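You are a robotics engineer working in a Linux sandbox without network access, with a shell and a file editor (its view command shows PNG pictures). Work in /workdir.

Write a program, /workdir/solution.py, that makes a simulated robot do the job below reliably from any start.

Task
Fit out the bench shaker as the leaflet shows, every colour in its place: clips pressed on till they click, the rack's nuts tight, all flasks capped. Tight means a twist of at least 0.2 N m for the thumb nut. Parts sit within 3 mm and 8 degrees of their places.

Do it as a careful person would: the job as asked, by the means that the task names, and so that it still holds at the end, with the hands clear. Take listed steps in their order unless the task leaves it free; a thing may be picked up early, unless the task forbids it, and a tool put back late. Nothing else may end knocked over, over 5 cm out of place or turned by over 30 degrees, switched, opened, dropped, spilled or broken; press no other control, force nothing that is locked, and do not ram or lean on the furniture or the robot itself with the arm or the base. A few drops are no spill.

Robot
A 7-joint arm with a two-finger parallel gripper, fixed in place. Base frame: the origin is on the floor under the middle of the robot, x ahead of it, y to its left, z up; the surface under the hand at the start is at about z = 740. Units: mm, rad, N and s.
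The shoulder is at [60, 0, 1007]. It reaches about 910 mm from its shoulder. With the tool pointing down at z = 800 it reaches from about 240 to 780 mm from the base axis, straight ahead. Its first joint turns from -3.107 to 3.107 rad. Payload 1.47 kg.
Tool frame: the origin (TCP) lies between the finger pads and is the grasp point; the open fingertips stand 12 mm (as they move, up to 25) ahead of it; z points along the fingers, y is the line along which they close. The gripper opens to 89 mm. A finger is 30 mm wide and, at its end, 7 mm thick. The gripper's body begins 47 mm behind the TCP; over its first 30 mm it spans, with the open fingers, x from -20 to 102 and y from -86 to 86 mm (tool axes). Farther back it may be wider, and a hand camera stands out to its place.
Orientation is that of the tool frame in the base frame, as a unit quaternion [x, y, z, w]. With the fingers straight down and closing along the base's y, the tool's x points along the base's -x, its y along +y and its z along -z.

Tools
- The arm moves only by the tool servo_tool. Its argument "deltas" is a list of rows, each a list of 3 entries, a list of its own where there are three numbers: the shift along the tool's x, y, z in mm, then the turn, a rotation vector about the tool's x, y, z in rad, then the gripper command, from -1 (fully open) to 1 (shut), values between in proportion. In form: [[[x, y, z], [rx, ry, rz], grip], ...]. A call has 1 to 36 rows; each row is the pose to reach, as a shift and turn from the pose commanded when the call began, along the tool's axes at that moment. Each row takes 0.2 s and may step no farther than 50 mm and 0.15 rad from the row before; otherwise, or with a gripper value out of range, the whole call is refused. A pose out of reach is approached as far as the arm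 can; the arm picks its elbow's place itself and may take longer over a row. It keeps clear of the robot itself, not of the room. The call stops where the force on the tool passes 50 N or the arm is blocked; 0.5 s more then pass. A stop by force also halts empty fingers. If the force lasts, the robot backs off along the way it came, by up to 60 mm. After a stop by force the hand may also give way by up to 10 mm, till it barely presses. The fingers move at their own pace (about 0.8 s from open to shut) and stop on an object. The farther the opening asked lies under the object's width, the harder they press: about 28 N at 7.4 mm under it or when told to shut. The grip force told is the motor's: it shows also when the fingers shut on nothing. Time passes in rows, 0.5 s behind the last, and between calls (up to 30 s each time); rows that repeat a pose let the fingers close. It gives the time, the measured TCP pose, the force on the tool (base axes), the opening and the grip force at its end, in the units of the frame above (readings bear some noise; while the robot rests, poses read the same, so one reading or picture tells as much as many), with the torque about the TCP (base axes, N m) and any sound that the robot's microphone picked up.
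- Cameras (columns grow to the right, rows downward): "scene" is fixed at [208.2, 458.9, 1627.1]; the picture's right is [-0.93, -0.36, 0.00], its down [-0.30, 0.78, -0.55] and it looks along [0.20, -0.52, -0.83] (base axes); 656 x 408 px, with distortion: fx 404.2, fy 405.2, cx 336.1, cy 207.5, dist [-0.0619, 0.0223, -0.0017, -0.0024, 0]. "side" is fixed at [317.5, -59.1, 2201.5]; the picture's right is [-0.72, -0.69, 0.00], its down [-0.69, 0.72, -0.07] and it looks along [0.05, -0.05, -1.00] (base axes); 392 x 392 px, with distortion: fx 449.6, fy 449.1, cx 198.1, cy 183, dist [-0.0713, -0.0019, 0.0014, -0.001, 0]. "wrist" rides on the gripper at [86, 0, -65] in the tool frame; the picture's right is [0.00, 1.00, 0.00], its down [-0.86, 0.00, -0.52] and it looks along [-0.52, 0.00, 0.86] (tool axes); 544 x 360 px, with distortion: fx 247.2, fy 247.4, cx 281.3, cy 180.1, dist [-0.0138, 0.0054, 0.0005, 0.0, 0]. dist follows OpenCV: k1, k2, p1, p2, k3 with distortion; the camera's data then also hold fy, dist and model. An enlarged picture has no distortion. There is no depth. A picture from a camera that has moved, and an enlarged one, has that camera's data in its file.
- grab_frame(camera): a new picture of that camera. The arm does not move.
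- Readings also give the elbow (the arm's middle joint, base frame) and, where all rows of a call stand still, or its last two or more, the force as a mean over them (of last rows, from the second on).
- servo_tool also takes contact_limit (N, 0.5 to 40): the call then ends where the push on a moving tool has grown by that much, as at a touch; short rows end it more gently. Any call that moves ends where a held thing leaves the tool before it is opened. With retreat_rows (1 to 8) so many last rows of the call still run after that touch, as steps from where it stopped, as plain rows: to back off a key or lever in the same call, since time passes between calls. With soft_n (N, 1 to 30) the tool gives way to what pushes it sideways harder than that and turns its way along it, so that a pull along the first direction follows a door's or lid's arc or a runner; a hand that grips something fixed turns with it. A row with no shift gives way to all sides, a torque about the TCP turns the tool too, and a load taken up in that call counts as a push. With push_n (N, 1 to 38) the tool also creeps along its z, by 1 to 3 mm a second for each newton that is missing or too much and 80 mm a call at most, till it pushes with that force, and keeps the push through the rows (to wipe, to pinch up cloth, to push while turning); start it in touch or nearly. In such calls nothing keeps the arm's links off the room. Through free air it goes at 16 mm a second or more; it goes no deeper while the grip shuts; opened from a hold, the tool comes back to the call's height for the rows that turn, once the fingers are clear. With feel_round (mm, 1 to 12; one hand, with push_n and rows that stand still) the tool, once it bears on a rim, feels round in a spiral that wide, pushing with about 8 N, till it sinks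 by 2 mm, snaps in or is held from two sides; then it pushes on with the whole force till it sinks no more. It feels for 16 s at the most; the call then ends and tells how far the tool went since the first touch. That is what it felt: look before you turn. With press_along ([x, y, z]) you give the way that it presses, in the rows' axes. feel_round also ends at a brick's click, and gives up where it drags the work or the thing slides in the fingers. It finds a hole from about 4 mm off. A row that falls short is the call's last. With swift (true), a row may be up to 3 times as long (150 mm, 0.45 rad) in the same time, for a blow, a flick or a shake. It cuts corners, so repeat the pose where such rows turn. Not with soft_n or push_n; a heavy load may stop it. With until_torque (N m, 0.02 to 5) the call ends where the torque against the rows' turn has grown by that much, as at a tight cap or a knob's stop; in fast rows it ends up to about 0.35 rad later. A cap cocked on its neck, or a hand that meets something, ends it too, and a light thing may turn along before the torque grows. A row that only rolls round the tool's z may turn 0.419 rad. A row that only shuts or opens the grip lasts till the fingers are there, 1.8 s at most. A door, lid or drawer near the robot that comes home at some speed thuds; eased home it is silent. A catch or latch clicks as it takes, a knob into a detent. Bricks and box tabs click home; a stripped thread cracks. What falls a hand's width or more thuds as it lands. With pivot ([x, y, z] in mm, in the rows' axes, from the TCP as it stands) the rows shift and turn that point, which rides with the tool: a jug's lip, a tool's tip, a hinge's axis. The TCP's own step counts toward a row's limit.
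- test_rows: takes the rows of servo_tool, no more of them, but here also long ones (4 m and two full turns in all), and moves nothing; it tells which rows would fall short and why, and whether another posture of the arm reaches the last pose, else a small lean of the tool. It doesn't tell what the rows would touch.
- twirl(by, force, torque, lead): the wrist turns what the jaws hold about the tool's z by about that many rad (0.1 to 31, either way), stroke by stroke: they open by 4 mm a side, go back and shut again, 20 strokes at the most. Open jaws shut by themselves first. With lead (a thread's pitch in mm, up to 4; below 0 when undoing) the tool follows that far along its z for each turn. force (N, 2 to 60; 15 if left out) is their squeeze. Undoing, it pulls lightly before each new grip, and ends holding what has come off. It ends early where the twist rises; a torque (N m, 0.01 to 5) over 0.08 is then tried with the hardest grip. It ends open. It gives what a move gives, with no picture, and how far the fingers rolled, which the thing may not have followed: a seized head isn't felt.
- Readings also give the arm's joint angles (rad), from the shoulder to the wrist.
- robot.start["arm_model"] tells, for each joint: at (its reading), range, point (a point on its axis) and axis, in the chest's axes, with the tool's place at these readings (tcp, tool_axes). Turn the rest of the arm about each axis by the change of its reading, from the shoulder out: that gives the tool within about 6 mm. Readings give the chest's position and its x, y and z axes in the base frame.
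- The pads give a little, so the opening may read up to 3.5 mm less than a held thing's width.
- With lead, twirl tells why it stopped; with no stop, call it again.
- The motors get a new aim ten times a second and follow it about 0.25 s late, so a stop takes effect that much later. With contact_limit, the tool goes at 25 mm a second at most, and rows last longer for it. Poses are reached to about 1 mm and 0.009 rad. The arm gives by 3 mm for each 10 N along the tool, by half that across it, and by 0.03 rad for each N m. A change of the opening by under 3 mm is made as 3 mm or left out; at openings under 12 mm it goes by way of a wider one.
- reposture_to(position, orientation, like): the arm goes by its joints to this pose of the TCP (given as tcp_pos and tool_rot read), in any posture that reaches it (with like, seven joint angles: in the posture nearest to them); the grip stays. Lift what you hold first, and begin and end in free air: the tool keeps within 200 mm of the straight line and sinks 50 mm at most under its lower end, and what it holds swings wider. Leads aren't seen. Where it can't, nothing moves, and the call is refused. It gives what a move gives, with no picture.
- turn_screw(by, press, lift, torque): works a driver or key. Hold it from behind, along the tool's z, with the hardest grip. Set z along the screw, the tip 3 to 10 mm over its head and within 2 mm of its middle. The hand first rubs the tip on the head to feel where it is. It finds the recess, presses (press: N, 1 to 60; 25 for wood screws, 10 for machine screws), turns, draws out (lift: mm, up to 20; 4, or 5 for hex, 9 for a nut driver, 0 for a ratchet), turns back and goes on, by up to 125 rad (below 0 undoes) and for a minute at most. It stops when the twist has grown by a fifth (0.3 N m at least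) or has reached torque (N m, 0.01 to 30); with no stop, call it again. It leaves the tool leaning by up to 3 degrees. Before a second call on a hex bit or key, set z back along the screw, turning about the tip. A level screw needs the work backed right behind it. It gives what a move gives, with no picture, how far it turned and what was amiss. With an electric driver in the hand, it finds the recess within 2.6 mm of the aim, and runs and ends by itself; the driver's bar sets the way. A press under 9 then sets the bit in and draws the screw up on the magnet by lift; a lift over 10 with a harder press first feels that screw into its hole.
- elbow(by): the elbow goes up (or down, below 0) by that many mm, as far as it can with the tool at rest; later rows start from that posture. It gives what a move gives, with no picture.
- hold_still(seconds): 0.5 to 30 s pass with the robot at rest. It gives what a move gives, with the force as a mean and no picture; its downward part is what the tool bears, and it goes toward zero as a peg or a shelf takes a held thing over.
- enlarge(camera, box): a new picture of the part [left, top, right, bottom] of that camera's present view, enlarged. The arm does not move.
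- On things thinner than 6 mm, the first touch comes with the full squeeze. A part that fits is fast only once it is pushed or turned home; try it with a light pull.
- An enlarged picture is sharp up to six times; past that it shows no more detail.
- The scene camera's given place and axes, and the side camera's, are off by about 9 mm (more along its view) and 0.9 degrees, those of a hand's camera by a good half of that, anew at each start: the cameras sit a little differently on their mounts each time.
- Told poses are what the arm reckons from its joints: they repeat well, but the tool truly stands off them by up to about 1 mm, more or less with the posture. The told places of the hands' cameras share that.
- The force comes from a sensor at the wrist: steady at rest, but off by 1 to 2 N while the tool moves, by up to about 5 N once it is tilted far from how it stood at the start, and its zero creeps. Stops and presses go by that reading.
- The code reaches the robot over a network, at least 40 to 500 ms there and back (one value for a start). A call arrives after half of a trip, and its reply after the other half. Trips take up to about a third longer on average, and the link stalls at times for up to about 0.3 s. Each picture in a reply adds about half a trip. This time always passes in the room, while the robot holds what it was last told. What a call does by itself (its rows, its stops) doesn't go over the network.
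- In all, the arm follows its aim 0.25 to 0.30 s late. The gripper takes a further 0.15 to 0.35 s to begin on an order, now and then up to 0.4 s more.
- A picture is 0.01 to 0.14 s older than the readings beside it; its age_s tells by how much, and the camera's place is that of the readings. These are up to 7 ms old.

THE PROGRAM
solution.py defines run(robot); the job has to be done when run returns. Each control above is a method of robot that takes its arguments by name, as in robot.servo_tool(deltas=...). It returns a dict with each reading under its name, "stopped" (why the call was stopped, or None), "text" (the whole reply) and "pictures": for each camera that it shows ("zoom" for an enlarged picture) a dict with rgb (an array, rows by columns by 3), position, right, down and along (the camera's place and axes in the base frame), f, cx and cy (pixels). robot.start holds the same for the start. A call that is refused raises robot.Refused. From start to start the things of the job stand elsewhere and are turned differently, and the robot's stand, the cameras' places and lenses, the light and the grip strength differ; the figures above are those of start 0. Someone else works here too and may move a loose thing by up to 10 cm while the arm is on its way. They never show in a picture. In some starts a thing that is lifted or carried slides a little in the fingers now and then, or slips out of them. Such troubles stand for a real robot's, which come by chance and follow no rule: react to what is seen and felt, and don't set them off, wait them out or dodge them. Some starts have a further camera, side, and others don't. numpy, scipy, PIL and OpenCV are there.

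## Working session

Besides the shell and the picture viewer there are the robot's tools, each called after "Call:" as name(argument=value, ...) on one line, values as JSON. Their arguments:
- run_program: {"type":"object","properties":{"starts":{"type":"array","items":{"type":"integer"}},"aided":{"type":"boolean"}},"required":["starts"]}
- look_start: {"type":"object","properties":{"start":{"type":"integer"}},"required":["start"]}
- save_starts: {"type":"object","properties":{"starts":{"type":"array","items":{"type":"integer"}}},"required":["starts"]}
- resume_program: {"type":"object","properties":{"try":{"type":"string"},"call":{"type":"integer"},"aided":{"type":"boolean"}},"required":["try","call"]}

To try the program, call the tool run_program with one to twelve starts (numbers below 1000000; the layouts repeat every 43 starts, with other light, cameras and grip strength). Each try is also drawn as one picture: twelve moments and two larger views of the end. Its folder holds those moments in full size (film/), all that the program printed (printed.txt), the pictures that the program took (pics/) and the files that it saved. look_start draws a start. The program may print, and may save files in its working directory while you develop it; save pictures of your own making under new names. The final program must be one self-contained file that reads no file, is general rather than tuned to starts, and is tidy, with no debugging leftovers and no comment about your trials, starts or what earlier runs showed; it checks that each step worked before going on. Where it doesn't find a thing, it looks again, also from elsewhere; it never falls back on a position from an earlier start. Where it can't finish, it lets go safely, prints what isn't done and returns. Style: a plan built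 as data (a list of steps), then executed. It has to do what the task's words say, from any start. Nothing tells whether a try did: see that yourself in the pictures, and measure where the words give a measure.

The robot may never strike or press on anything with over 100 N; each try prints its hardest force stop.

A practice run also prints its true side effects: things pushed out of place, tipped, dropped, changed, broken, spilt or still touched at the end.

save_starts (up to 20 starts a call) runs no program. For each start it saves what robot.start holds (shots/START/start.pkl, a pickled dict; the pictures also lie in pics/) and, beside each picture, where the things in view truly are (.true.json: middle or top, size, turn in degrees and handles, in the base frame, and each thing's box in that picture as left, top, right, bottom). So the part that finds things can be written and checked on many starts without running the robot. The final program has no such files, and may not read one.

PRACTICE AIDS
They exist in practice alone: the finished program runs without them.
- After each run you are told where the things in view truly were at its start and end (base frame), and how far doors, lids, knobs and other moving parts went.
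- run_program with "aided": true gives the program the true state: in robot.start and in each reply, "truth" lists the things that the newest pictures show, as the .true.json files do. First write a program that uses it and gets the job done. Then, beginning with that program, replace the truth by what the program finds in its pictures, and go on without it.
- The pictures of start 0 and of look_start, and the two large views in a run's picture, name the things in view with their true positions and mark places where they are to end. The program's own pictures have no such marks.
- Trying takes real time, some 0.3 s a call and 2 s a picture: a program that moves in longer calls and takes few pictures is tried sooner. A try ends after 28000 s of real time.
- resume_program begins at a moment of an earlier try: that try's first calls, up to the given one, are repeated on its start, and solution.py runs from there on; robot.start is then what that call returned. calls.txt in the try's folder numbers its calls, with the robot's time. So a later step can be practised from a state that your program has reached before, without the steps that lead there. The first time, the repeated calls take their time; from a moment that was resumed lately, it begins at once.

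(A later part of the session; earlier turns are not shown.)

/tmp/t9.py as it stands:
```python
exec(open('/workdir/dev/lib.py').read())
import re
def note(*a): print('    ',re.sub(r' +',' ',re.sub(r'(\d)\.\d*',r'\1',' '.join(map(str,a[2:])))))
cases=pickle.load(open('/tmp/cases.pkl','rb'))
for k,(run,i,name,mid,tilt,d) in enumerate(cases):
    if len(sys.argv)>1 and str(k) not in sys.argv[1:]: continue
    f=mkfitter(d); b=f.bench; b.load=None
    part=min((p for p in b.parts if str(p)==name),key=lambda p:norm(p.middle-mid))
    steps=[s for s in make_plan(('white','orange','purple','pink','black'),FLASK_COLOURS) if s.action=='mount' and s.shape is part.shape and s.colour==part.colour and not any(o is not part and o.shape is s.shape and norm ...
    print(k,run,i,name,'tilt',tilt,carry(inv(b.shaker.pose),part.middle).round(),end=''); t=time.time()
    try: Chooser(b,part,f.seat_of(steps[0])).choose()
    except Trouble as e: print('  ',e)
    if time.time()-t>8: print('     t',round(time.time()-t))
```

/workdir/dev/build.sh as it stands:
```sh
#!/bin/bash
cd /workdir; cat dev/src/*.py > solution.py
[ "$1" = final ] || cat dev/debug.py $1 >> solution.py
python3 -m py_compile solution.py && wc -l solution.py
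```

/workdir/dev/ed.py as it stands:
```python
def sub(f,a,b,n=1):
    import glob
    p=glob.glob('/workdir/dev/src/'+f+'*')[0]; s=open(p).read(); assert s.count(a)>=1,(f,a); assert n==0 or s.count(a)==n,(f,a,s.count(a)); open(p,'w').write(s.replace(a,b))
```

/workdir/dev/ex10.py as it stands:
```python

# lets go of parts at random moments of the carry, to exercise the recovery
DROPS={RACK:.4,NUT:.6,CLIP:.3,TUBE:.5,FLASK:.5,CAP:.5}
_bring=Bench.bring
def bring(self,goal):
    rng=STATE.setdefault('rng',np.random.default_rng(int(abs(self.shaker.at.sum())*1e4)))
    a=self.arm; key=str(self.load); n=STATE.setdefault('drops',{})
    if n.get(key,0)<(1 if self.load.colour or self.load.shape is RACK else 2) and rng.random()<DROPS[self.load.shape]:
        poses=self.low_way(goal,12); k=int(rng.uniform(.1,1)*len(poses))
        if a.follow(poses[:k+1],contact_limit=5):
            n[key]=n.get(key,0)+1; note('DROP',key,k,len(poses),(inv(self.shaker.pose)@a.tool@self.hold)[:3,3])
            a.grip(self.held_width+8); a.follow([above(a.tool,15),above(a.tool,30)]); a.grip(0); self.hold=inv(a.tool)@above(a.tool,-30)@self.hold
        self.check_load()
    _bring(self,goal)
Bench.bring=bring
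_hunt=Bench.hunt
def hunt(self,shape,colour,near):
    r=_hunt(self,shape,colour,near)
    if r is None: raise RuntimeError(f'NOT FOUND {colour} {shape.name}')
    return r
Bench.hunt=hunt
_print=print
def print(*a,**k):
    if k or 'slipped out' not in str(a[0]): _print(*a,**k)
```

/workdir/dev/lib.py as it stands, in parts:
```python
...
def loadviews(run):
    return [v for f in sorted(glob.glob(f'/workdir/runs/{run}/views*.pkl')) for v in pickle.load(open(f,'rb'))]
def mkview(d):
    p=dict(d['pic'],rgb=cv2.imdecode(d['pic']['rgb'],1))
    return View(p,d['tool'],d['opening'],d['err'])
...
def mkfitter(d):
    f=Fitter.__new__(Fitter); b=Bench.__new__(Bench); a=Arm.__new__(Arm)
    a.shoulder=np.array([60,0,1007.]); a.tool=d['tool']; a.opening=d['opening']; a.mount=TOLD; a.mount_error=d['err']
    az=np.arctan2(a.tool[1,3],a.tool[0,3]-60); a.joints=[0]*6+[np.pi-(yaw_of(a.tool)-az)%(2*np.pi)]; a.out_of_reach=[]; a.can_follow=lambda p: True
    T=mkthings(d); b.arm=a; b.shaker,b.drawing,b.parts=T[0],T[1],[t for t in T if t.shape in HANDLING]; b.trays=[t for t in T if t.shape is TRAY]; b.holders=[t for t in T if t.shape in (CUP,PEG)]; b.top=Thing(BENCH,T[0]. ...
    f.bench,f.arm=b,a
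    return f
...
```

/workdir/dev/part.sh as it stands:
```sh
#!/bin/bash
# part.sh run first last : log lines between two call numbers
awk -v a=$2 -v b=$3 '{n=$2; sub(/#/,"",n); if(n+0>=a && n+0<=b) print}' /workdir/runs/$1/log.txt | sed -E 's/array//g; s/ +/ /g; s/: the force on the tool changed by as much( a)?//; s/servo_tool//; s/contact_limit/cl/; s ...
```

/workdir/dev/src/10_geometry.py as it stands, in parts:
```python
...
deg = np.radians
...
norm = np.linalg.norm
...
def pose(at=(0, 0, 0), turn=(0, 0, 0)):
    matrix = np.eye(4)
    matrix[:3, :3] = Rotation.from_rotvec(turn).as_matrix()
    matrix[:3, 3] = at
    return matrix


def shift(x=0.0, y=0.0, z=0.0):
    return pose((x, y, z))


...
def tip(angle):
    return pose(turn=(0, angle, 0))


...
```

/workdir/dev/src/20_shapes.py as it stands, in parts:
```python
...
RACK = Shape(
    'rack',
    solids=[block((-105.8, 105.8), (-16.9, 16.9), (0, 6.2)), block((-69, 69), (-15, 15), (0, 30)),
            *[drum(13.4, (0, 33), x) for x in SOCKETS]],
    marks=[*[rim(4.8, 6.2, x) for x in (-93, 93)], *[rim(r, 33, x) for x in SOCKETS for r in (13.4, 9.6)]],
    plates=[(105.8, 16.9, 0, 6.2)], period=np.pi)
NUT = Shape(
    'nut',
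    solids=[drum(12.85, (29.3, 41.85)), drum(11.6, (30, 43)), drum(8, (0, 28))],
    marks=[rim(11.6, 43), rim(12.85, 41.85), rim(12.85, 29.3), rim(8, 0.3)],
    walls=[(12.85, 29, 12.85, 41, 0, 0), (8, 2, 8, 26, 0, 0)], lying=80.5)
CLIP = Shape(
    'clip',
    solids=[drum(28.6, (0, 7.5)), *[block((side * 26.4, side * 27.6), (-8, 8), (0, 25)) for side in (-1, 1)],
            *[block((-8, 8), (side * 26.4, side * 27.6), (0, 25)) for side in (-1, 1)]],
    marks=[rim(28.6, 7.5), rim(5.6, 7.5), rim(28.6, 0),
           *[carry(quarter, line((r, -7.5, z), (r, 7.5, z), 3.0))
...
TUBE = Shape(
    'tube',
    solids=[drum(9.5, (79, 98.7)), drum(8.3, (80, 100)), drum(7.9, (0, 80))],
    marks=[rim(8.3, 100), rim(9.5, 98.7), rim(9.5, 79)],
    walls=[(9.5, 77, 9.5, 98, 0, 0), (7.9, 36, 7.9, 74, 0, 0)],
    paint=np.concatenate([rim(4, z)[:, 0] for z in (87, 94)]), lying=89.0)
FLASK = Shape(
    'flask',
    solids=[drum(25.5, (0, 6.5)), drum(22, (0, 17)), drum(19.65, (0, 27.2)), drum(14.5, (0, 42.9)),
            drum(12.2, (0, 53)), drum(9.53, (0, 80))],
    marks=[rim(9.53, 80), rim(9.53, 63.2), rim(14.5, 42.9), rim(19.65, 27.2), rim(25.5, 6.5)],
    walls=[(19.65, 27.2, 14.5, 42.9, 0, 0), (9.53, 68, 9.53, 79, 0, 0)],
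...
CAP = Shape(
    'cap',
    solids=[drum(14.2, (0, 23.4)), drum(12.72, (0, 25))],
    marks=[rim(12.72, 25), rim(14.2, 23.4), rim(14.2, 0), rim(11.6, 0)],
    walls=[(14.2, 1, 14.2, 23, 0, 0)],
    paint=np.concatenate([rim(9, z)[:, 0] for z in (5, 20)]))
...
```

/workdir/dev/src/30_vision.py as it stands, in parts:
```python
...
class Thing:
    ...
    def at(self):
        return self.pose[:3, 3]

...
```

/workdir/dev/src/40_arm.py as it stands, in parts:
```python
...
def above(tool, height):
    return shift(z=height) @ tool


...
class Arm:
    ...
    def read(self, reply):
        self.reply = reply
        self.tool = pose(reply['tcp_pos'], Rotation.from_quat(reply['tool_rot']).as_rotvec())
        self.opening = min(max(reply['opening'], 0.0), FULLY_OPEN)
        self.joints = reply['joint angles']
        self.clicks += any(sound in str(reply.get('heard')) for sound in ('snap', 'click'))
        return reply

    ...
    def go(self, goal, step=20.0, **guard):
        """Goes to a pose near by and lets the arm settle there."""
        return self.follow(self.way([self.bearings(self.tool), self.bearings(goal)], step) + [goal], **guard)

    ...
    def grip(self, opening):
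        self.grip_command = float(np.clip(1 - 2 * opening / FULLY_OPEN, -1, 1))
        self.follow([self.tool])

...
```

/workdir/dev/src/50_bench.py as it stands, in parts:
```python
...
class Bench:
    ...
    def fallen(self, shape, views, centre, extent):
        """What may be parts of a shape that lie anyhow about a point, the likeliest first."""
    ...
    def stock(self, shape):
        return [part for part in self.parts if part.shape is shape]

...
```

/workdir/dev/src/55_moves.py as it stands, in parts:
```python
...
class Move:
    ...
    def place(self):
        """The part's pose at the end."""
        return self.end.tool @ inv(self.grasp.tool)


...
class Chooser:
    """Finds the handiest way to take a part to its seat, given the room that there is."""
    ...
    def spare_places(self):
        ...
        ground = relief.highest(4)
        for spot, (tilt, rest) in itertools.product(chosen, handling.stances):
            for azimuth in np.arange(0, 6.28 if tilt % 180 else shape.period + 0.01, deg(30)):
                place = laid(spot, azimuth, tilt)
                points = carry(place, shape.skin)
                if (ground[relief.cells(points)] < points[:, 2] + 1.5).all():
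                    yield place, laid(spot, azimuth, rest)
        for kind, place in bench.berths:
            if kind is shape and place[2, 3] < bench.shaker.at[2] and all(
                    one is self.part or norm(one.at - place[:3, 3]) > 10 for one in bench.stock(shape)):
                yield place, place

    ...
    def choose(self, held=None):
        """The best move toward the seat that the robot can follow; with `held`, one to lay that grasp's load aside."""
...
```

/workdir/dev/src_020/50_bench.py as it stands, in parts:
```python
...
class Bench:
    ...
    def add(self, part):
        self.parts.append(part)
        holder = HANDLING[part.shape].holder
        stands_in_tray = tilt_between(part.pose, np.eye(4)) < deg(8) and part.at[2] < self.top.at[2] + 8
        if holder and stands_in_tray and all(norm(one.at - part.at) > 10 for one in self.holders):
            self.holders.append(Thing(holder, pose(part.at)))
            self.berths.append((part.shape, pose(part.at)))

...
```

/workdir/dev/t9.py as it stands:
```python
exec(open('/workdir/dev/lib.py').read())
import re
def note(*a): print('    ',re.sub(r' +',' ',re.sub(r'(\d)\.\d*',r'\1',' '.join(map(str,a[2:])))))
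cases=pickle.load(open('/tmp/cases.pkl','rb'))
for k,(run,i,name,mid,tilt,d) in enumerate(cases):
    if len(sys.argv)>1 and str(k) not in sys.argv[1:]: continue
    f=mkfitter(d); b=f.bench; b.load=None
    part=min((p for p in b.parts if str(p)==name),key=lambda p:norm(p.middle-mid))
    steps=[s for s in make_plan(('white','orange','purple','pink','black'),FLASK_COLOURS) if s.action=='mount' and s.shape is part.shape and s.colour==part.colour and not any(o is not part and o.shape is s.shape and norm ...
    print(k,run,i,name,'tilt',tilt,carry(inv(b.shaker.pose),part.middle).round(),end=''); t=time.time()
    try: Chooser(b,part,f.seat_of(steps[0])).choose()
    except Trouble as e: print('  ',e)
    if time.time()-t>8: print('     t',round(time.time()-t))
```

```bash
cd /workdir && grep -c fallen runs/020_start57/log.txt; cat > /tmp/s4.py <<'E'
exec(open('/workdir/dev/lib.py').read())
V=loadviews('020_start57'); b=mkfitter(V[72]).bench
t=time.time(); b.fallen(CLIP,[mkview(V[i]) for i in range(71,75)],np.array([460.,-320,790]),130); print(time.time()-t)
t=time.time(); p=b.fallen(CLIP,[mkview(V[i]) for i in range(75,79)],np.array([484.,-314,770]),24)[0]; print(time.time()-t)
b.add(p); Chooser(b,p,b.shaker.pose@shift(-42,-117,2)).choose()
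E
timeout 500 python3 /tmp/s4.py 2>&1 | tail -8 | cut -c1-250
```

```text
36
fallen [('clip', 0.44, [484.0, -314.0, 771.0], 47), ('clip', 0.38, [396.0, -249.0, 764.0], 88), ('clip', 0.38, [545.0, -324.0, 768.0], 87), ('clip', 0.38, [396.0, -263.0, 769.0], 91)]
96.21411466598511
fallen [('clip', 0.72, [485.0, -321.0, 780.0], 69), ('clip', 0.34, [484.0, -315.0, 777.0], 136), ('clip', 0.34, [485.0, -323.0, 781.0], 78), ('clip', 0.32, [483.0, -324.0, 775.0], 95)]
39.95713710784912
move clip cost 14.3 lean 45.0 gcost 0.7 firm jaw 13 from [136.  14. -24.  -3.] to [122.   0.  45.   0.] place [ -42. -117.    2.] tilt 0.0
```

```bash
cd /workdir && python3 - <<'E'
exec(open('/workdir/dev/ed.py').read())
sub('55',"""            if kind is shape and place[2, 3] < bench.shaker.at[2] and all(
                    one is self.part or norm(one.at - place[:3, 3]) > 10 for one in bench.stock(shape)):
""","""            taken = any(one is not self.part and norm(one.at - place[:3, 3]) < 10 for one in bench.stock(shape))
            if kind is shape and place[2, 3] < bench.shaker.at[2] - 20 and not taken:
""")
s=open('/workdir/dev/ex10.py').read()
s=s.replace("DROPS={RACK:.4,NUT:.6,CLIP:.3,TUBE:.5,FLASK:.5,CAP:.5}","DROPS={RACK:.3,NUT:.4,CLIP:.25,TUBE:.4,FLASK:.3,CAP:.65}")
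s=s.replace("            a.grip(self.held_width+8);","""            if self.load.shape in (TUBE,CAP,CLIP) and k>.25*len(poses):
                up=above(a.tool,14 if self.load.shape is not TUBE else 4); a.go(up,contact_limit=5); a.go(up@shift(z=12)@tip(deg({TUBE:15,CAP:48,CLIP:50}[self.load.shape]))@shift(z=-12),contact_limit=5)
            a.grip(self.held_width+8);""").replace("rng.uniform(.1,1)","rng.uniform(.25,1)").replace("'slipped out'","'has slipped'")
open('/workdir/dev/ex11.py','w').write(s)
E
timeout 300 python3 dev/t7.py 018_start45 | cut -c1-150 | awk 'NR>2 && NR<=12'; dev/build.sh dev/ex11.py
```

```text
2003 solution.py
Traceback (most recent call last):
  File "/workdir/dev/t7.py", line 4, in <module>
    V=loadviews(run); first=next(i for i,v in enumerate(V) if v['by'].startswith('sight')); f=mkfitter(V[first]); b=f.bench; a=f.arm
                            ~~~~^^^^^^^^^^^^^^^^^^^^^^^^^^^^^^^^^^^^^^^^^^^^^^^^^^^^^^^^^^
StopIteration
```

```bash
cd /workdir && timeout 500 python3 dev/t7.py 020_start45 | sed -E 's/ +/ /g; s/place.*//; s/([0-9])\. /\1 /g' | paste - - | cut -c1-190
```

```text
tray 0.84 [ -58.881 -316.108 -69.5 ]	tray 0.79 [-64.258 303.35 -69.5 ]
move rack cost 8.6 lean -0.0 gcost 1.4 firm jaw 13 from [320 0 -0 0.] to [264 0 -0 0.] 	Traceback (most recent call last):
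  File "/workdir/dev/t7.py", line 13, in <module>
    a.tool=m.start.tool; a.opening=m.grasp.width; b.load=part; b.hold=inv(m.grasp.holding)
                                   ^^^^^^^^^^^^^
AttributeError: 'Grasp' object has no attribute 'width'
```

```bash
cd /workdir && sed -i 's/grasp.width/grasp.grip.width/; s/grasp.holding/grasp.tool/g' dev/t7.py && timeout 500 python3 dev/t7.py 020_start45 | sed -E 's/ +/ /g; s/place.*//; s/([0-9])\. /\1 /g' | paste - - | cut -c1-190
```

```text
tray 0.84 [ -58.881 -316.108 -69.5 ]	tray 0.79 [-64.258 303.35 -69.5 ]
move rack cost 8.6 lean -0.0 gcost 1.4 firm jaw 13 from [320 0 -0 0.] to [264 0 -0 0.] 	 t 2.2 0.6 rows 103 len 532 maxstep 7.7 minclear 7.6 zmax 51.0
move nut cost 3.9 lean 5.0 gcost 0.0 firm jaw 13 from [203 -0 5 -0.] to [244 0 5 0.] 	 t 0.4 0.3 rows 87 len 435 maxstep 7.0 minclear 11.7 zmax 34.0
move nut cost 1.5 lean -0.0 gcost 0.0 firm jaw 13 from [246 0 -0 0.] to [243 0 -0 -0.] 	 t 0.1 0.2 rows 45 len 215 maxstep 6.7 minclear 12.0 zmax 34.0
move clip cost 1.2 lean -0.0 gcost 0.0 firm jaw 13 from [289 0 -0 -0.] to [254 0 -0 0.] 	 t 0.4 0.3 rows 87 len 426 maxstep 7.3 minclear 12.0 zmax 21.0
move clip cost 3.8 lean 5.0 gcost 0.0 firm jaw 13 from [112 0 5 0.] to [82 -0 5 -0.] 	 t 0.1 0.3 rows 83 len 446 maxstep 8.0 minclear 9.5 zmax 21.0
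move clip cost 0.2 lean -0.0 gcost 0.0 firm jaw 13 from [120 -0 -0 -0.] to [89 -0 0 -0.] 	 t 0.1 0.3 rows 71 len 370 maxstep 6.9 minclear 9.6 zmax 21.0
move clip cost 0.2 lean -0.0 gcost 0.0 firm jaw 13 from [34 0 0 -0.] to [97 -0 0 -0.] 	 t 0.1 0.3 rows 65 len 364 maxstep 7.9 minclear 10.9 zmax 21.0
move pink tube cost 0.9 lean -0.0 gcost 0.0 firm jaw 13 from [103 0 -0 -0.] to [106 -0 0 0.] 	 t 0.7 0.3 rows 95 len 501 maxstep 7.2 minclear 0.4 zmax 52.0
move purple tube cost 6.6 lean 15.0 gcost 0.0 firm jaw 13 from [183 0 15 0.] to [88 -0 15 -0.] 	 t 0.2 0.2 rows 85 len 442 maxstep 6.8 minclear 0.7 zmax 52.0
move orange tube cost 2.0 lean -0.0 gcost 0.0 firm jaw 13 from [97 0 -0 -0.] to [86 -0 0 -0.] 	 t 0.1 0.3 rows 97 len 541 maxstep 7.3 minclear 0.8 zmax 52.0
move black tube cost 2.2 lean -0.0 gcost 0.0 firm jaw 13 from [85 -0 -0 -0.] to [84 -0 0 -0.] 	 t 0.1 0.2 rows 85 len 461 maxstep 7.2 minclear 0.7 zmax 52.0
move white tube cost 4.9 lean 5.0 gcost 0.0 firm jaw 13 from [166 -0 5 -0.] to [261 0 5 0.] 	 t 0.2 0.2 rows 69 len 369 maxstep 7.7 minclear 0.5 zmax 49.0
move red flask cost 4.4 lean 15.0 gcost 0.0 firm jaw 13 from [178 -0 15 -0.] to [179 -0 15 -0.] 	 t 0.2 0.4 rows 115 len 589 maxstep 7.7 minclear 10.4 zmax 41.0
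move yellow flask cost 0.0 lean -0.0 gcost 0.0 firm jaw 13 from [173 0 0 -0.] to [172 -0 -0 -0.] 	 t 0.1 0.4 rows 85 len 482 maxstep 8.0 minclear 9.6 zmax 41.0
move green flask cost 0.8 lean -0.0 gcost 0.0 firm jaw 13 from [166 -0 -0 -0.] to [164 -0 -0 -0.] 	 t 0.1 0.3 rows 59 len 286 maxstep 6.7 minclear 6.7 zmax 41.0
move blue flask cost 0.0 lean -0.0 gcost 0.0 firm jaw 13 from [158 0 -0 -0.] to [157 -0 -0 0.] 	 t 0.1 0.4 rows 75 len 380 maxstep 6.9 minclear 9.6 zmax 41.0
move blue cap cost 1.2 lean -0.0 gcost 0.0 firm jaw 13 from [151 0 0 0.] to [157 -0 -0 0.] 	 t 0.9 0.3 rows 109 len 588 maxstep 8.1 minclear 6.2 zmax 101.0
move green cap cost 1.2 lean -0.0 gcost 0.0 firm jaw 13 from [161 0 0 0.] to [164 -0 -0 -0.] 	 t 0.1 0.3 rows 75 len 407 maxstep 7.5 minclear 7.3 zmax 101.0
move yellow cap cost 1.3 lean -0.0 gcost 0.0 firm jaw 13 from [199 -0 -0 0.] to [202 -0 -0 -0.] 	 t 0.2 0.2 rows 65 len 342 maxstep 7.7 minclear 7.0 zmax 101.0
move red cap cost 1.3 lean -0.0 gcost 0.0 firm jaw 13 from [163 0 -0 -0.] to [164 -0 -0 -0.] 	 t 0.1 0.2 rows 79 len 433 maxstep 7.1 minclear 9.2 zmax 101.0
```

Call:
run_program(starts=[62,63,64,65,66,67], aided=true)

```text
start 62: the program ran to its end; ended at 14350 s after 5871 calls; force stops 1, the hardest at 50 N; side effects: none; picture: runs/021_start62/film.png
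truly, at the start (base frame, mm): shaker tube rack middle [500.0, 287.0, 760.0], turned 0.0 degrees; white culture tube middle [556.0, 215.0, 794.0], turned -90.0 degrees; orange culture tube middle [388.0, 215.0, 794.0], turned -90.0 degrees; purple culture tube middle [612.0, 215.0, 794.0], turned -90.0 degrees; pink culture tube middle [500.0, 215.0, 794.0], turned -90.0 degrees; black culture tube middle [444.0, 215.0, 794.0], turned -90.0 degrees; red taped flask middle [584.0, -496.0, 784.0], turned -89.0 degrees; red slip cap middle [384.0, 143.0, 756.0], turned -90.0 degrees; yellow taped flask middle [372.0, -343.0, 784.0], turned -89.0 degrees; yellow slip cap middle [498.0, 143.0, 756.0], turned -90.0 degrees; green taped flask middle [582.0, -340.0, 784.0], turned -89.0 degrees; green slip cap middle [478.0, -419.0, 756.0], turned -89.0 degrees; blue taped flask middle [374.0, -499.0, 784.0], turned -89.0 degrees; blue slip cap middle [441.0, 143.0, 756.0], turned -90.0 degrees; thumb nut middle [562.0, 143.0, 765.0], turned -90.0 degrees; thumb nut middle [618.0, 143.0, 765.0], turned -90.0 degrees
truly, at the end (base frame, mm): shaker tube rack middle [607.0, -100.0, 830.0], turned -93.0 degrees; white culture tube middle [609.0, -44.0, 869.0], turned -168.0 degrees; orange culture tube middle [608.0, -72.0, 869.0], turned -135.0 degrees; purple culture tube middle [607.0, -100.0, 869.0], turned -82.0 degrees; pink culture tube middle [606.0, -128.0, 869.0], turned -165.0 degrees; black culture tube middle [605.0, -156.0, 869.0], turned -134.0 degrees; red taped flask middle [600.0, 275.0, 784.0], turned -27.0 degrees; red slip cap middle [384.0, 143.0, 756.0], turned -90.0 degrees; yellow taped flask middle [513.0, -72.0, 866.0], turned -4.0 degrees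; yellow slip cap middle [498.0, 143.0, 756.0], turned -90.0 degrees; green taped flask middle [582.0, -340.0, 784.0], turned -89.0 degrees; green slip cap middle [478.0, -419.0, 756.0], turned -89.0 degrees; blue taped flask middle [418.0, -380.0, 784.0], turned -78.0 degrees; blue slip cap middle [441.0, 143.0, 756.0], turned -90.0 degrees; thumb nut middle [610.0, -6.0, 840.0], turned -117.0 degrees; thumb nut middle [602.0, -192.0, 840.0], turned -130.0 degrees
 hand cannot get at the clip
mount the clip: it does not sit in its place
mount the clip: it does not sit in its place
mount the clip: it does not sit in its place
mount the clip: it does not sit in its place
mount the clip: it does not sit in its place
mount the clip: it does not sit in its place
mount the clip: it does not sit in its place
press the clip: it has not clicked
mount the black tube: it does not sit in its place
mount the black tube: it does not sit in its place
mount the black tube: it does not sit in its place
mount the black tube: it does not sit in its place
mount the white tube: it does not sit in its place
mount the white tube: it does not sit in its place
mount the white tube: it does not sit in its place
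mount the white tube: it does not sit in its place
mount the white tube: it does not sit in its place
mount the white tube: it does not sit in its place
mount the white tube: it does not sit in its place
mount the red flask: the red flask cannot be carried to its place
mount the red flask: the red flask cannot be carried to its place
mount the red flask: the red flask cannot be carried to its place
mount the red flask: the red flask cannot be carried to its place
mount the red flask: the red flask cannot be carried to its place
mount the red flask: the red flask cannot be carried to its place
mount the red flask: the red flask cannot be carried to its place
mount the yellow flask: it does not sit in its place
mount the yellow flask: it does not sit in its place
mount the yellow flask: it does not sit in its place
mount the yellow flask: it does not sit in its place
mount the yellow flask: it does not sit in its place
mount the yellow flask: it does not sit in its place
mount the yellow flask: it does not sit in its place
mount the blue flask: the blue flask cannot be carried to its place
mount the blue flask: the blue flask cannot be carried to its place
mount the blue flask: the blue flask cannot be carried to its place
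mount the blue flask: the blue flask cannot be carried to its place
mount the blue flask: the blue flask cannot be carried to its place
mount the blue flask: the blue flask cannot be carried to its place
mount the blue flask: the blue flask cannot be carried to its place
not done: press the clip, mount the clip, press the clip, mount the white tube, mount the red flask, mount the yellow flask, mount the green flask, mount the blue flask, mount the blue cap, mount the green cap, mount the yellow cap, mount the red cap

start 63: the program ran to its end; ended at 3167 s after 1131 calls; force stops 0; side effects: none; picture: runs/021_start63/film.png
truly, at the start (base frame, mm): shaker tube rack middle [221.0, 627.0, 760.0], turned 45.0 degrees; white culture tube middle [312.0, 616.0, 794.0], turned -45.0 degrees; orange culture tube middle [193.0, 497.0, 794.0], turned -45.0 degrees; purple culture tube middle [352.0, 655.0, 794.0], turned -45.0 degrees; pink culture tube middle [272.0, 576.0, 794.0], turned -45.0 degrees; black culture tube middle [233.0, 537.0, 794.0], turned -45.0 degrees; red taped flask middle [848.0, 146.0, 784.0], turned -47.0 degrees; red slip cap middle [241.0, 443.0, 756.0], turned -45.0 degrees; yellow taped flask middle [588.0, 115.0, 784.0], turned -47.0 degrees; yellow slip cap middle [322.0, 524.0, 756.0], turned -45.0 degrees; green taped flask middle [741.0, 260.0, 784.0], turned -47.0 degrees; green slip cap middle [718.0, 131.0, 756.0], turned -47.0 degrees; blue taped flask middle [696.0, 2.0, 784.0], turned -47.0 degrees; blue slip cap middle [282.0, 484.0, 756.0], turned -45.0 degrees; thumb nut middle [367.0, 569.0, 765.0], turned -45.0 degrees; thumb nut middle [407.0, 609.0, 765.0], turned -45.0 degrees
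truly, at the end (base frame, mm): shaker tube rack middle [573.0, 432.0, 830.0], turned -46.0 degrees; white culture tube middle [534.0, 472.0, 869.0], turned 119.0 degrees; orange culture tube middle [554.0, 452.0, 869.0], turned -91.0 degrees; purple culture tube middle [573.0, 432.0, 869.0], turned 52.0 degrees; pink culture tube middle [594.0, 411.0, 869.0], turned -91.0 degrees; black culture tube middle [612.0, 392.0, 869.0], turned 1.0 degrees; red taped flask middle [425.0, 450.0, 862.0], turned -1.0 degrees; red slip cap middle [425.0, 450.0, 893.0], turned -106.0 degrees; yellow taped flask middle [479.0, 394.0, 862.0], turned -16.0 degrees; yellow slip cap middle [479.0, 394.0, 893.0], turned -131.0 degrees; green taped flask middle [533.0, 338.0, 862.0], turned -32.0 degrees; green slip cap middle [585.0, 329.0, 828.0], turned 13.0 degrees; blue taped flask middle [588.0, 282.0, 862.0], turned -18.0 degrees; blue slip cap middle [588.0, 283.0, 893.0], turned 104.0 degrees; thumb nut middle [508.0, 498.0, 840.0], turned -33.0 degrees; thumb nut middle [639.0, 365.0, 840.0], turned -95.0 degrees
mount the clip: the clip cannot be carried to its place
mount the green cap: the hand finds no way to move the green cap
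mount the green cap: the hand finds no way to move the green cap
mount the green cap: the hand finds no way to move the green cap
mount the green cap: the hand finds no way to move the green cap
mount the green cap: the hand finds no way to move the green cap
mount the green cap: the hand finds no way to move the green cap
mount the green cap: the hand finds no way to move the green cap
mount the green cap: the hand finds no way to move the green cap
mount the green cap: the hand finds no way to move the green cap
mount the green cap: the hand finds no way to move the green cap
mount the green cap: the hand finds no way to move the green cap
mount the green cap: the hand finds no way to move the green cap
mount the green cap: the hand finds no way to move the green cap
not done: mount the green cap

start 64: the program ran to its end; ended at 2923 s after 1062 calls; force stops 0; side effects: none; picture: runs/021_start64/film.png
truly, at the start (base frame, mm): shaker tube rack middle [500.0, 337.0, 760.0], turned 0.0 degrees; white culture tube middle [556.0, 265.0, 794.0], turned -90.0 degrees; orange culture tube middle [388.0, 265.0, 794.0], turned -90.0 degrees; purple culture tube middle [612.0, 265.0, 794.0], turned -90.0 degrees; pink culture tube middle [500.0, 265.0, 794.0], turned -90.0 degrees; black culture tube middle [444.0, 265.0, 794.0], turned -90.0 degrees; red taped flask middle [597.0, -440.0, 784.0], turned -88.0 degrees; red slip cap middle [384.0, 193.0, 756.0], turned -90.0 degrees; yellow taped flask middle [382.0, -292.0, 784.0], turned -88.0 degrees; yellow slip cap middle [498.0, 193.0, 756.0], turned -90.0 degrees; green taped flask middle [591.0, -284.0, 784.0], turned -88.0 degrees; green slip cap middle [489.0, -366.0, 756.0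], turned -88.0 degrees; blue taped flask middle [387.0, -448.0, 784.0], turned -88.0 degrees; blue slip cap middle [441.0, 193.0, 756.0], turned -90.0 degrees; thumb nut middle [562.0, 193.0, 765.0], turned -90.0 degrees; thumb nut middle [618.0, 193.0, 765.0], turned -90.0 degrees
truly, at the end (base frame, mm): shaker tube rack middle [610.0, -50.0, 830.0], turned -91.0 degrees; white culture tube middle [611.0, 6.0, 869.0], turned -102.0 degrees; orange culture tube middle [611.0, -22.0, 869.0], turned -166.0 degrees; purple culture tube middle [610.0, -50.0, 869.0], turned 160.0 degrees; pink culture tube middle [610.0, -78.0, 869.0], turned -152.0 degrees; black culture tube middle [610.0, -106.0, 869.0], turned -136.0 degrees; red taped flask middle [519.0, 69.0, 862.0], turned -44.0 degrees; red slip cap middle [519.0, 68.0, 893.0], turned -128.0 degrees; yellow taped flask middle [517.0, -9.0, 862.0], turned -44.0 degrees; yellow slip cap middle [516.0, -9.0, 893.0], turned 110.0 degrees; green taped flask middle [517.0, -88.0, 862.0], turned -73.0 degrees; green slip cap middle [518.0, -88.0, 893.0], turned 180.0 degrees; blue taped flask middle [515.0, -166.0, 862.0], turned -58.0 degrees; blue slip cap middle [515.0, -166.0, 893.0], turned 169.0 degrees; thumb nut middle [611.0, 43.0, 840.0], turned -118.0 degrees; thumb nut middle [609.0, -143.0, 840.0], turned -81.0 degrees
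mount the purple tube: the fingers have not got round the purple tube
mount the white tube: the white tube is not where it was
mount the white tube: the hand finds no way to move the white tube
mount the white tube: the hand finds no way to move the white tube
mount the white tube: the hand finds no way to move the white tube
mount the white tube: the hand finds no way to move the white tube
mount the white tube: the hand finds no way to move the white tube
mount the green cap: the fingers have not got round the green cap
mount the red cap: the red cap is not where it was
the shaker is fitted out

start 65: the program ran to its end; ended at 4070 s after 1413 calls; force stops 0; side effects: none; picture: runs/021_start65/film.png
truly, at the start (base frame, mm): shaker tube rack middle [221.0, 556.0, 760.0], turned 45.0 degrees; white culture tube middle [312.0, 545.0, 794.0], turned -45.0 degrees; orange culture tube middle [193.0, 426.0, 794.0], turned -45.0 degrees; purple culture tube middle [352.0, 585.0, 794.0], turned -45.0 degrees; pink culture tube middle [272.0, 506.0, 794.0], turned -45.0 degrees; black culture tube middle [233.0, 466.0, 794.0], turned -45.0 degrees; red taped flask middle [829.0, 64.0, 784.0], turned -45.0 degrees; red slip cap middle [241.0, 373.0, 756.0], turned -45.0 degrees; yellow taped flask middle [570.0, 24.0, 784.0], turned -45.0 degrees; yellow slip cap middle [322.0, 453.0, 756.0], turned -45.0 degrees; green taped flask middle [718.0, 174.0, 784.0], turned -45.0 degrees; green slip cap middle [700.0, 44.0, 756.0], turned -45.0 degrees; blue taped flask middle [682.0, -85.0, 784.0], turned -45.0 degrees; blue slip cap middle [282.0, 413.0, 756.0], turned -45.0 degrees; thumb nut middle [367.0, 498.0, 765.0], turned -45.0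 degrees; thumb nut middle [407.0, 538.0, 765.0], turned -45.0 degrees
truly, at the end (base frame, mm): shaker tube rack middle [575.0, 362.0, 830.0], turned 135.0 degrees; white culture tube middle [536.0, 402.0, 869.0], turned -10.0 degrees; orange culture tube middle [349.0, 440.0, 758.0], turned 28.0 degrees; purple culture tube middle [575.0, 362.0, 869.0], turned 108.0 degrees; pink culture tube middle [595.0, 342.0, 869.0], turned -120.0 degrees; black culture tube middle [615.0, 321.0, 869.0], turned -90.0 degrees; red taped flask middle [426.0, 378.0, 862.0], turned 1.0 degrees; red slip cap middle [242.0, 373.0, 756.0], turned -45.0 degrees; yellow taped flask middle [480.0, 322.0, 862.0], turned -14.0 degrees; yellow slip cap middle [384.0, 417.0, 754.0], turned -161.0 degrees; green taped flask middle [536.0, 268.0, 862.0], turned -29.0 degrees; green slip cap middle [536.0, 269.0, 893.0], turned 165.0 degrees; blue taped flask middle [590.0, 213.0, 862.0], turned -15.0 degrees; blue slip cap middle [590.0, 212.0, 893.0], turned -121.0 degrees; thumb nut middle [509.0, 428.0, 840.0], turned -179.0 degrees; thumb nut middle [640.0, 296.0, 840.0], turned -86.0 degrees
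mount the rack: the rack is not where it was
mount the orange tube: the fingers have not got round the orange tube
mount the orange tube: the fingers have not got round the orange tube
mount the orange tube: the orange tube is not where it was
mount the orange tube: the orange tube is not where it was
mount the orange tube: the orange tube is not where it was
mount the orange tube: the orange tube is not where it was
mount the white tube: the fingers have not got round the white tube
mount the white tube: the fingers have not got round the white tube
mount the yellow cap: the yellow cap is not where it was
CRASH .colour, part.middle))
       ~~~~~~~~~^^^^^^^^^^^^^^^^^^^^^^^^^^^^^^^^^^^^^^
  File "solution.py", line 1998, in hunt
    if r is None: raise RuntimeError(f'NOT FOUND {colour} {shape.name}')
                  ^^^^^^^^^^^^^^^^^^^^^^^^^^^^^^^^^^^^^^^^^^^^^^^^^^^^^^
RuntimeError: NOT FOUND yellow cap

start 66: the program ran to its end; ended at 2691 s after 921 calls; force stops 0; side effects: none; picture: runs/021_start66/film.png
truly, at the start (base frame, mm): shaker tube rack middle [113.0, 660.0, 760.0], turned 46.0 degrees; white culture tube middle [204.0, 650.0, 794.0], turned -44.0 degrees; orange culture tube middle [87.0, 530.0, 794.0], turned -44.0 degrees; purple culture tube middle [243.0, 690.0, 794.0], turned -44.0 degrees; pink culture tube middle [165.0, 610.0, 794.0], turned -44.0 degrees; black culture tube middle [126.0, 570.0, 794.0], turned -44.0 degrees; red taped flask middle [724.0, 179.0, 784.0], turned -43.0 degrees; red slip cap middle [135.0, 477.0, 756.0], turned -44.0 degrees; yellow taped flask middle [467.0, 134.0, 784.0], turned -43.0 degrees; yellow slip cap middle [215.0, 558.0, 756.0], turned -44.0 degrees; green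 taped flask middle [611.0, 287.0, 784.0], turned -43.0 degrees; green slip cap middle [595.0, 157.0, 756.0], turned -43.0 degrees; blue taped flask middle [580.0, 27.0, 784.0], turned -43.0 degrees; blue slip cap middle [175.0, 518.0, 756.0], turned -44.0 degrees; thumb nut middle [260.0, 604.0, 765.0], turned -44.0 degrees; thumb nut middle [299.0, 645.0, 765.0], turned -44.0 degrees
truly, at the end (base frame, mm): shaker tube rack middle [469.0, 468.0, 830.0], turned -45.0 degrees; white culture tube middle [429.0, 508.0, 869.0], turned -74.0 degrees; orange culture tube middle [448.0, 488.0, 869.0], turned -74.0 degrees; purple culture tube middle [468.0, 468.0, 869.0], turned -1.0 degrees; pink culture tube middle [488.0, 448.0, 869.0], turned 120.0 degrees; black culture tube middle [509.0, 428.0, 869.0], turned -89.0 degrees; red taped flask middle [320.0, 484.0, 862.0], turned 2.0 degrees; red slip cap middle [320.0, 484.0, 893.0], turned -176.0 degrees; yellow taped flask middle [375.0, 429.0, 862.0], turned -11.0 degrees; yellow slip cap middle [375.0, 429.0, 893.0], turned -119.0 degrees; green taped flask middle [430.0, 374.0, 862.0], turned -28.0 degrees; green slip cap middle [430.0, 374.0, 893.0], turned -59.0 degrees; blue taped flask middle [485.0, 319.0, 862.0], turned -21.0 degrees; blue slip cap middle [485.0, 319.0, 893.0], turned -31.0 degrees; thumb nut middle [403.0, 534.0, 840.0], turned -68.0 degrees; thumb nut middle [534.0, 402.0, 840.0], turned -97.0 degrees
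the shaker is fitted out

start 67: the program ran to its end; ended at 3471 s after 1091 calls; force stops 0; side effects: none; picture: runs/021_start67/film.png
truly, at the start (base frame, mm): shaker tube rack middle [144.0, 634.0, 760.0], turned 46.0 degrees; white culture tube middle [235.0, 625.0, 794.0], turned -44.0 degrees; orange culture tube middle [119.0, 504.0, 794.0], turned -44.0 degrees; purple culture tube middle [274.0, 665.0, 794.0], turned -44.0 degrees; pink culture tube middle [196.0, 584.0, 794.0], turned -44.0 degrees; black culture tube middle [157.0, 544.0, 794.0], turned -44.0 degrees; red taped flask middle [767.0, 152.0, 784.0], turned -42.0 degrees; red slip cap middle [168.0, 451.0, 756.0], turned -44.0 degrees; yellow taped flask middle [511.0, 98.0, 784.0], turned -42.0 degrees; yellow slip cap middle [247.0, 533.0, 756.0], turned -44.0 degrees; green taped flask middle [651.0, 255.0, 784.0], turned -42.0 degrees; green slip cap middle [639.0, 125.0, 756.0], turned -42.0 degrees; blue taped flask middle [628.0, -5.0, 784.0], turned -42.0 degrees; blue slip cap middle [207.0, 492.0, 756.0], turned -44.0 degrees; thumb nut middle [291.0, 579.0, 765.0], turned -44.0 degrees; thumb nut middle [330.0, 620.0, 765.0], turned -44.0 degrees
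truly, at the end (base frame, mm): shaker tube rack middle [503.0, 433.0, 830.0], turned -45.0 degrees; white culture tube middle [463.0, 473.0, 869.0], turned 90.0 degrees; orange culture tube middle [484.0, 452.0, 869.0], turned -164.0 degrees; purple culture tube middle [503.0, 433.0, 869.0], turned -74.0 degrees; pink culture tube middle [427.0, 437.0, 823.0], turned -141.0 degrees; black culture tube middle [543.0, 394.0, 869.0], turned -89.0 degrees; red taped flask middle [354.0, 449.0, 862.0], turned 3.0 degrees; red slip cap middle [354.0, 449.0, 893.0], turned -44.0 degrees; yellow taped flask middle [409.0, 393.0, 862.0], turned -5.0 degrees; yellow slip cap middle [409.0, 393.0, 893.0], turned -119.0 degrees; green taped flask middle [465.0, 339.0, 862.0], turned -27.0 degrees; green slip cap middle [465.0, 339.0, 893.0], turned 173.0 degrees; blue taped flask middle [520.0, 284.0, 862.0], turned -11.0 degrees; blue slip cap middle [520.0, 285.0, 893.0], turned 40.0 degrees; thumb nut middle [438.0, 499.0, 840.0], turned -71.0 degrees; thumb nut middle [569.0, 367.0, 840.0], turned -100.0 degrees
mount the pink tube: the hand finds no way to move the pink tube
mount the pink tube: the hand finds no way to move the pink tube
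mount the pink tube: the hand finds no way to move the pink tube
mount the pink tube: the hand finds no way to move the pink tube
mount the pink tube: the hand finds no way to move the pink tube
mount the pink tube: the hand finds no way to move the pink tube
mount the green cap: the fingers have not closed on the green cap as they should
mount the pink tube: the hand finds no way to move the pink tube
mount the pink tube: the hand finds no way to move the pink tube
mount the pink tube: the hand finds no way to move the pink tube
mount the pink tube: the hand finds no way to move the pink tube
mount the pink tube: the hand finds no way to move the pink tube
mount the pink tube: the hand finds no way to move the pink tube
mount the pink tube: the hand finds no way to move the pink tube
not done: mount the pink tube
```

```bash
cd /workdir; ls /tmp/t9.py /tmp/cases.pkl; ls runs/021_start62 | head -20 | tr '\n' ' '; python3 dev/drops.py 021 330 | grep -v " t[01] m[0-9]*,-\?[0-9]*\( T\)*$"
```

```text
/tmp/cases.pkl
/tmp/t9.py
calls.txt film film.png log.txt pics printed.txt solution.py views00.pkl views01.pkl views02.pkl views03.pkl views04.pkl views05.pkl views06.pkl views07.pkl views08.pkl views09.pkl views10.pkl views11.pkl views12.pkl == 021_start62
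v93 clip [-45 -200 5] >q0.8 t22 m9,25 T T T T T #439 !clip cannot be carried t m15,25 T T T >q0.86 t0 m0,-0 T #529 !clip does not go down in m11,-1 >q0.86 t0 m0,-0 #584 !clip does not go down in m11,-0 >q0.84 t0 m0,-0 T #643 !clip does not go down in m11,-0 >q0.84 t0 m0,-0 T >q0.86 t0 m0,-0 T #745 !clip does not go down in m11,-
v379 black tube [50 -53 9] >q0.75 t0 m0,-0 >q0.75 t1 #1579 !it does not sit in its p m0,-0 >q0.75 t0 #1609 !it does not sit in its p
v421 pink tube [50 -24 13] >q0.84 t0 m5,-0 >q0.85 t0 #1742 !it does not sit in its p m5,-0 >q0.85 t0 #1771 !it does not sit in its p m5,-0 >q0.84 t0 #1800 !it does not sit in its p m5,-0 >q0.84 t1 #1829 !it does not sit in its p
v463 purple tube [24 178 -2] >q0.73 t89 m63,55 >q0.8 t4 #1904 !it does not sit in its p m6,-0
v533 orange tube [53 31 11] >q0.85 t0
v544 white tube [30 266 -49] >q0.78 t81 m27,65 T T T T T #2217 !white tube cannot be car m228,65 >q0.68 t0 m5,-0 >q0.85 t0 #2273 !it does not sit in its p m5,-0 >q0.84 t0 #2302 !it does not sit in its p m5,-0 >q0.84 t0 #2330 !it does not sit in its p m5,-0 T >q0.84 t0 #2362 !it does not sit in its p
v594 red flask [-9 -43 32 ] >q0.92 t0 m0,-0 T T T T T #2433 !red flask cannot be carr m10,-0 >q0.8 t0 m0,-0 T T T T T #2482 !red flask cannot be carr m10,-0 >q0.81 t0 m0,-0 T T T T T #2531 !red flask cannot be carr m10,-0 >q0.82 t0 m0,-0 T T T T T #2587 !red flask cannot be carr m10,-0 T >q0.81 t0 m0,-0 T T T T T #2639 !red flas
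v974 yellow flask [-41 39 21] >q0.86 t11 m1,-0 >q0.86 t11 #4169 !it does not sit in its p m1,-0 >q0.87 t11 #4198 !it does not sit in its p m1,-0 >q0.86 t11 #4227 !it does not sit in its p m1,-0 >q0.85 t11 #4256 !it does not sit in its p >q0.73 t0
v1300 blue flask [-110 -263 -50] >q0.91 t0 m0,-0 T T T T T #5696 !blue flask cannot be car m10,-0 >q0.91 t0 m0,-0 T T T T T #5743 !blue flask cannot be car m10,-0 >q0.91 t0 m0,-0 T T T T T #5790 !blue flask cannot be car m10,-0 >q0.92 t0 m0,-0 T T T T T #5837 
== 021_start63
v39 nut [28 194 -9] >q0.58 t80 m28,-45
v113 black tube [11 -24 39] >q0.61 t82 m55,45
v139 purple tube [29 255 -49 ] >q0.63 t89 m59,-45 T
v159 white tube [16 123 12] >q0.76 t89 m96,-80>89 T >q0.65 t89 m38,75
v205 blue cap [17 145 23] >q0.78 t90 m42,-70 m42,-70 m42,-70 m45,-90>90 >q0.79 t90 m27,65
v227 green cap [-2 -83 53] >q0.71 t90 #989 !hand finds no way to mov
v237 yellow cap [-15 71 100] >q0.76 t90 m47,100>90 >q0.81 t90 m25,55
== 021_start64
v62 clip [-41 -42 21] >q0.8 t11 m1,5
v100 purple tube [37 265 -35] >q0.62 t88 m71,-90>89 >q0.61 t88 #448 !fingers have not got rou m72,-90>89 >q0.61 t89 m36,65 T
v134 white tube [-8 234 -44 ] >q0.7 t88 #573 !hand finds no way to mov
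v166 blue cap [55 137 20] >q0.74 t90 m24,45
v183 green cap [11 -109 65] >q0.81 t180 m72,140>105 >q0.81 t179 #800 !fingers have not got rou m69,140>105 T T >q0.84 t90 m26,50
v211 yellow cap [-0 78 87] >q0.79 t90 m71,-75>90 >q0.88 t90 m25,55
== 021_start65
v26 rack [15 195 19] >q0.81 t15 m2,-0
v48 nut [34 144 17] >q0.69 t0 m0,-0v58 nut [48 105 33] >q0.72 t80 m21,45
v114 pink tube [1 259 -43] >q0.61 t89 m104,130>70 >q0.68 t89 m36,60
v138 purple tube [12 34 17] >q0.71 t89 m64,40
v153 orange tube [12 128 12] >q0.69 t81 m49,70 >q0.7 t81 #673 !fingers have not got rou m50,70 >q0.69 t81 #695 !fingers have not got rou m52,70 #701 !orange tube is not where m39,-70 #707 !orange tube is not where m51,70 #713 !orange tube is not where m44,-70 #719 !orange tube is not where
v179 white tube [26 185 -7] >q0.43 t73/79 m90,-70>70 >q0.47 t81 #783 !fingers have not got rou m74,-65>70 >q0.55 t76 #829 !fingers have not got rou m80,100>89 >q0.69 t89 m31,55
v250 green cap [14 -192 0 ] >q0.8 t93 m55,100>90 >q0.84 t90 m26,55
v289 yellow cap [29 186 4]
== 021_start66
v50 clip [-32 -177 14] >q0.81 t13 m10,-0
v79 pink tube [5 13 24] >q0.76 t89 m48,50 T
v96 purple tube [12 112 12] >q0.73 t90 m26,40 m29,40 m31,60 m31,-35
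v163 blue cap [8 101 41 ] >q0.7 t90 m57,95>90 >q0.78 t90 m26,60
v197 red cap [6 127 65] >q0.79 t90 m44,-90>90 T >q0.83 t90 m26,60
== 021_start67
v33 nut [16 -86 26] >q0.7 t50 m67,70>81v43 nut [-12 -87 28] >q0.67 t80 m35,55
v73 clip [-50 -119 21] >q0.76 t10 m1,-0v83 clip [-40 -81 27] >q0.76 t8 m1,-0
v120 pink tube [10 1 36] >q0.74 t89 #532 !hand finds no way to mov
v140 white tube [17 117 28] >q0.61 t89 m65,-55 T
v197 blue cap [2 -38 70] >q0.68 t90 m50,100>90 T >q0.8 t90 m29,60
v219 green cap [10 -215 -27] >q0.77 t90 m41,55 >q0.78 t90 #1003 !fingers have not closed  m42,65
```

```bash
cd /workdir && dev/part.sh 021_start62 385 530 175 | grep -v "fallen\|hollow\| load \|touched" | head -64
```

```text
[1255 #387 v93] TROUBLE the clip has slipped
[1256 #388 v93] LOST clip [ 513.59 -319.37 841.11]
[1337 #414 v101] found clip 0.8 [ 514.32 -283.7 764.19] tilt 22 
[1337 #414 v101] ===== mount the clip
[1337 #414 v101] move clip cost 9.2 lean 25.0 gcost 4.0 firm jaw 13 from [302. -1. 3. -0.] to [279. 0. 25. 0.] place [-42. 39. 2.] tilt 0.0
[1381 #420 v102] hover clip q 0.79 off [-0.05 -0.34 -0.45] 
[1386 #423 v103] low clip q 0.65 off [ 0.18 -0.04 0.13] tool off [ 0.4 -0.5 0.6]
[1388 #424 v103] grip 60.1 28.1 [-0.6, 0.2, 0.4]
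[1392 #425 v103]  {'cl': 5} stopped in row 16 [513.6, -284.8, 833.9] F [-0.6, 0.1, -1.3] op 60.1 []
[1397 #428 v103]  {'cl': 5} stopped in row 5 [513.5, -280.8, 840.6] F [-0.7, 0.4, -0.1] op 60.1 []
[1401 #431 v103]  {'cl': 5} stopped in row 5 [513.4, -279.6, 844.0] F [-0.3, -0.2, -1.0] op 60.1 []
[1405 #434 v103]  {'cl': 5} stopped in row 3 [512.8, -276.6, 846.5] F [-0.6, 0.2, -0.2] op 60.1 []
[1409 #437 v103]  {'cl': 5} stopped in row 5 [510.8, -274.0, 847.6] F [0.1, -0.1, -1.3] op 60.1 []
[1412 #439 v103] TROUBLE the clip cannot be carried to its place
[1413 #440 v103] ASIDE clip [ 507.69 -276.26 808.3 ]
[1413 #440 v103] move clip cost 15.4 lean 25.0 gcost 0.0 firm jaw None from [300. 1. 1. 0.] to [185. 0. 25. -0.] place [-10. -80. 0.] tilt 0.0
[1416 #442 v103]  {'cl': 5} stopped in row 5 [508.5, -271.2, 848.5] F [-0.3, 0.0, -0.2] op 60.1 []
[1420 #445 v103]  {'cl': 5} stopped in row 5 [505.8, -269.3, 848.7] F [-0.5, 0.0, -0.5] op 60.1 []
[1424 #448 v103]  {'cl': 5} stopped in row 6 [502.4, -267.7, 851.0] F [-0.6, -1.4, 0.2] op 60.1 []
[1442 #454 v104] off [ 0.43 -0.36 12.05]
[1444 #455 v104]  {'cl': 4} stopped in row 4 [538.8, -178.3, 859.4] F [-1.0, 0.6, 0.5] op 60.1 []
[1446 #457 v104]  {'cl': 8.0} stopped in row 6 [539.1, -178.0, 858.8] F [-0.7, -0.1, 0.7] op 60.1 []
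[1447 #458 v104] down [-0.21 0.16 6.74] [-0.9, 0.4, 0.4] [-0.03, -0.06, -0.01]
[1577 #497 v116] found clip 0.86 [ 513.5 -171.02 827.08] tilt 0 
[1577 #497 v116] ===== mount the clip
[1577 #497 v116] move clip cost 0.4 lean -0.0 gcost 0.0 firm jaw 13 from [94. 0. -0. -0.] to [97. -0. -0. 0.] place [-42. 39. 2.] tilt 0.0
[1611 #502 v117] hover clip q 0.84 off [ 0.65 0.03 -0.58] 
[1616 #505 v118] low clip q 0.8 off [-0.36 0.08 0.2 ] tool off [-0.18 0.01 1. ]
[1618 #506 v118] grip 60.1 28.2 [-0.6, 0.4, 0.5]
[1619 #507 v118]  {'cl': 5} stopped in row 2 [513.8, -170.3, 849.5] F [-0.9, 0.4, 0.7] op 60.1 []
[1629 #513 v120] shaker q 0.36 moved [-0.18 0.35 -0.02] -0.1
[1629 #513 v120] off [ 0.19 0.32 18.73]
[1634 #515 v120]  {'cl': 8.0} stopped in row 10 [518.9, -61.4, 856.0] F [-0.6, 0.5, 0.5] op 60.1 []
[1634 #516 v120] down [1.1 0.05 5.14] [-0.7, 0.8, 0.4] [-0.08, -0.06, -0.01]
[1636 #519 v122] shaker q 0.37 moved [-0.1 0.19 0.03] -0.07
[1636 #519 v122] off [-0.48 0.57 18.65]
[1640 #521 v122]  {'cl': 8.0} stopped in row 9 [518.2, -61.7, 856.1] F [-0.6, 0.3, 0.8] op 59.8 []
[1641 #522 v122] down [ 0.61 -0.14 5.21] [-0.3, 0.3, 0.4] [-0.04, -0.08, 0.0]
[1643 #525 v124] shaker q 0.38 moved [0.1 0.09 0.03] -0.09
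[1643 #525 v124] off [-0.29 0.29 19.06]
[1646 #527 v124]  {'cl': 8.0} stopped in row 8 [518.1, -61.3, 856.1] F [-0.6, 0.6, 0.5] op 59.8 []
[1648 #528 v124] down [0.59 0.15 5.21] [-0.6, 0.4, 0.2] [-0.03, -0.05, 0.0]
[1649 #529 v124] TROUBLE the clip does not go down into its place
[1650 #530 v124] ASIDE clip [516.65 -61.66 833.6 ]
[1650 #530 v124] move clip cost 11.6 lean -1.0 gcost 0.0 firm jaw None from [98. 0. -0. -0.] to [186. 0. -1. -0.] place [-10. -80. 0.] tilt 0.0
```

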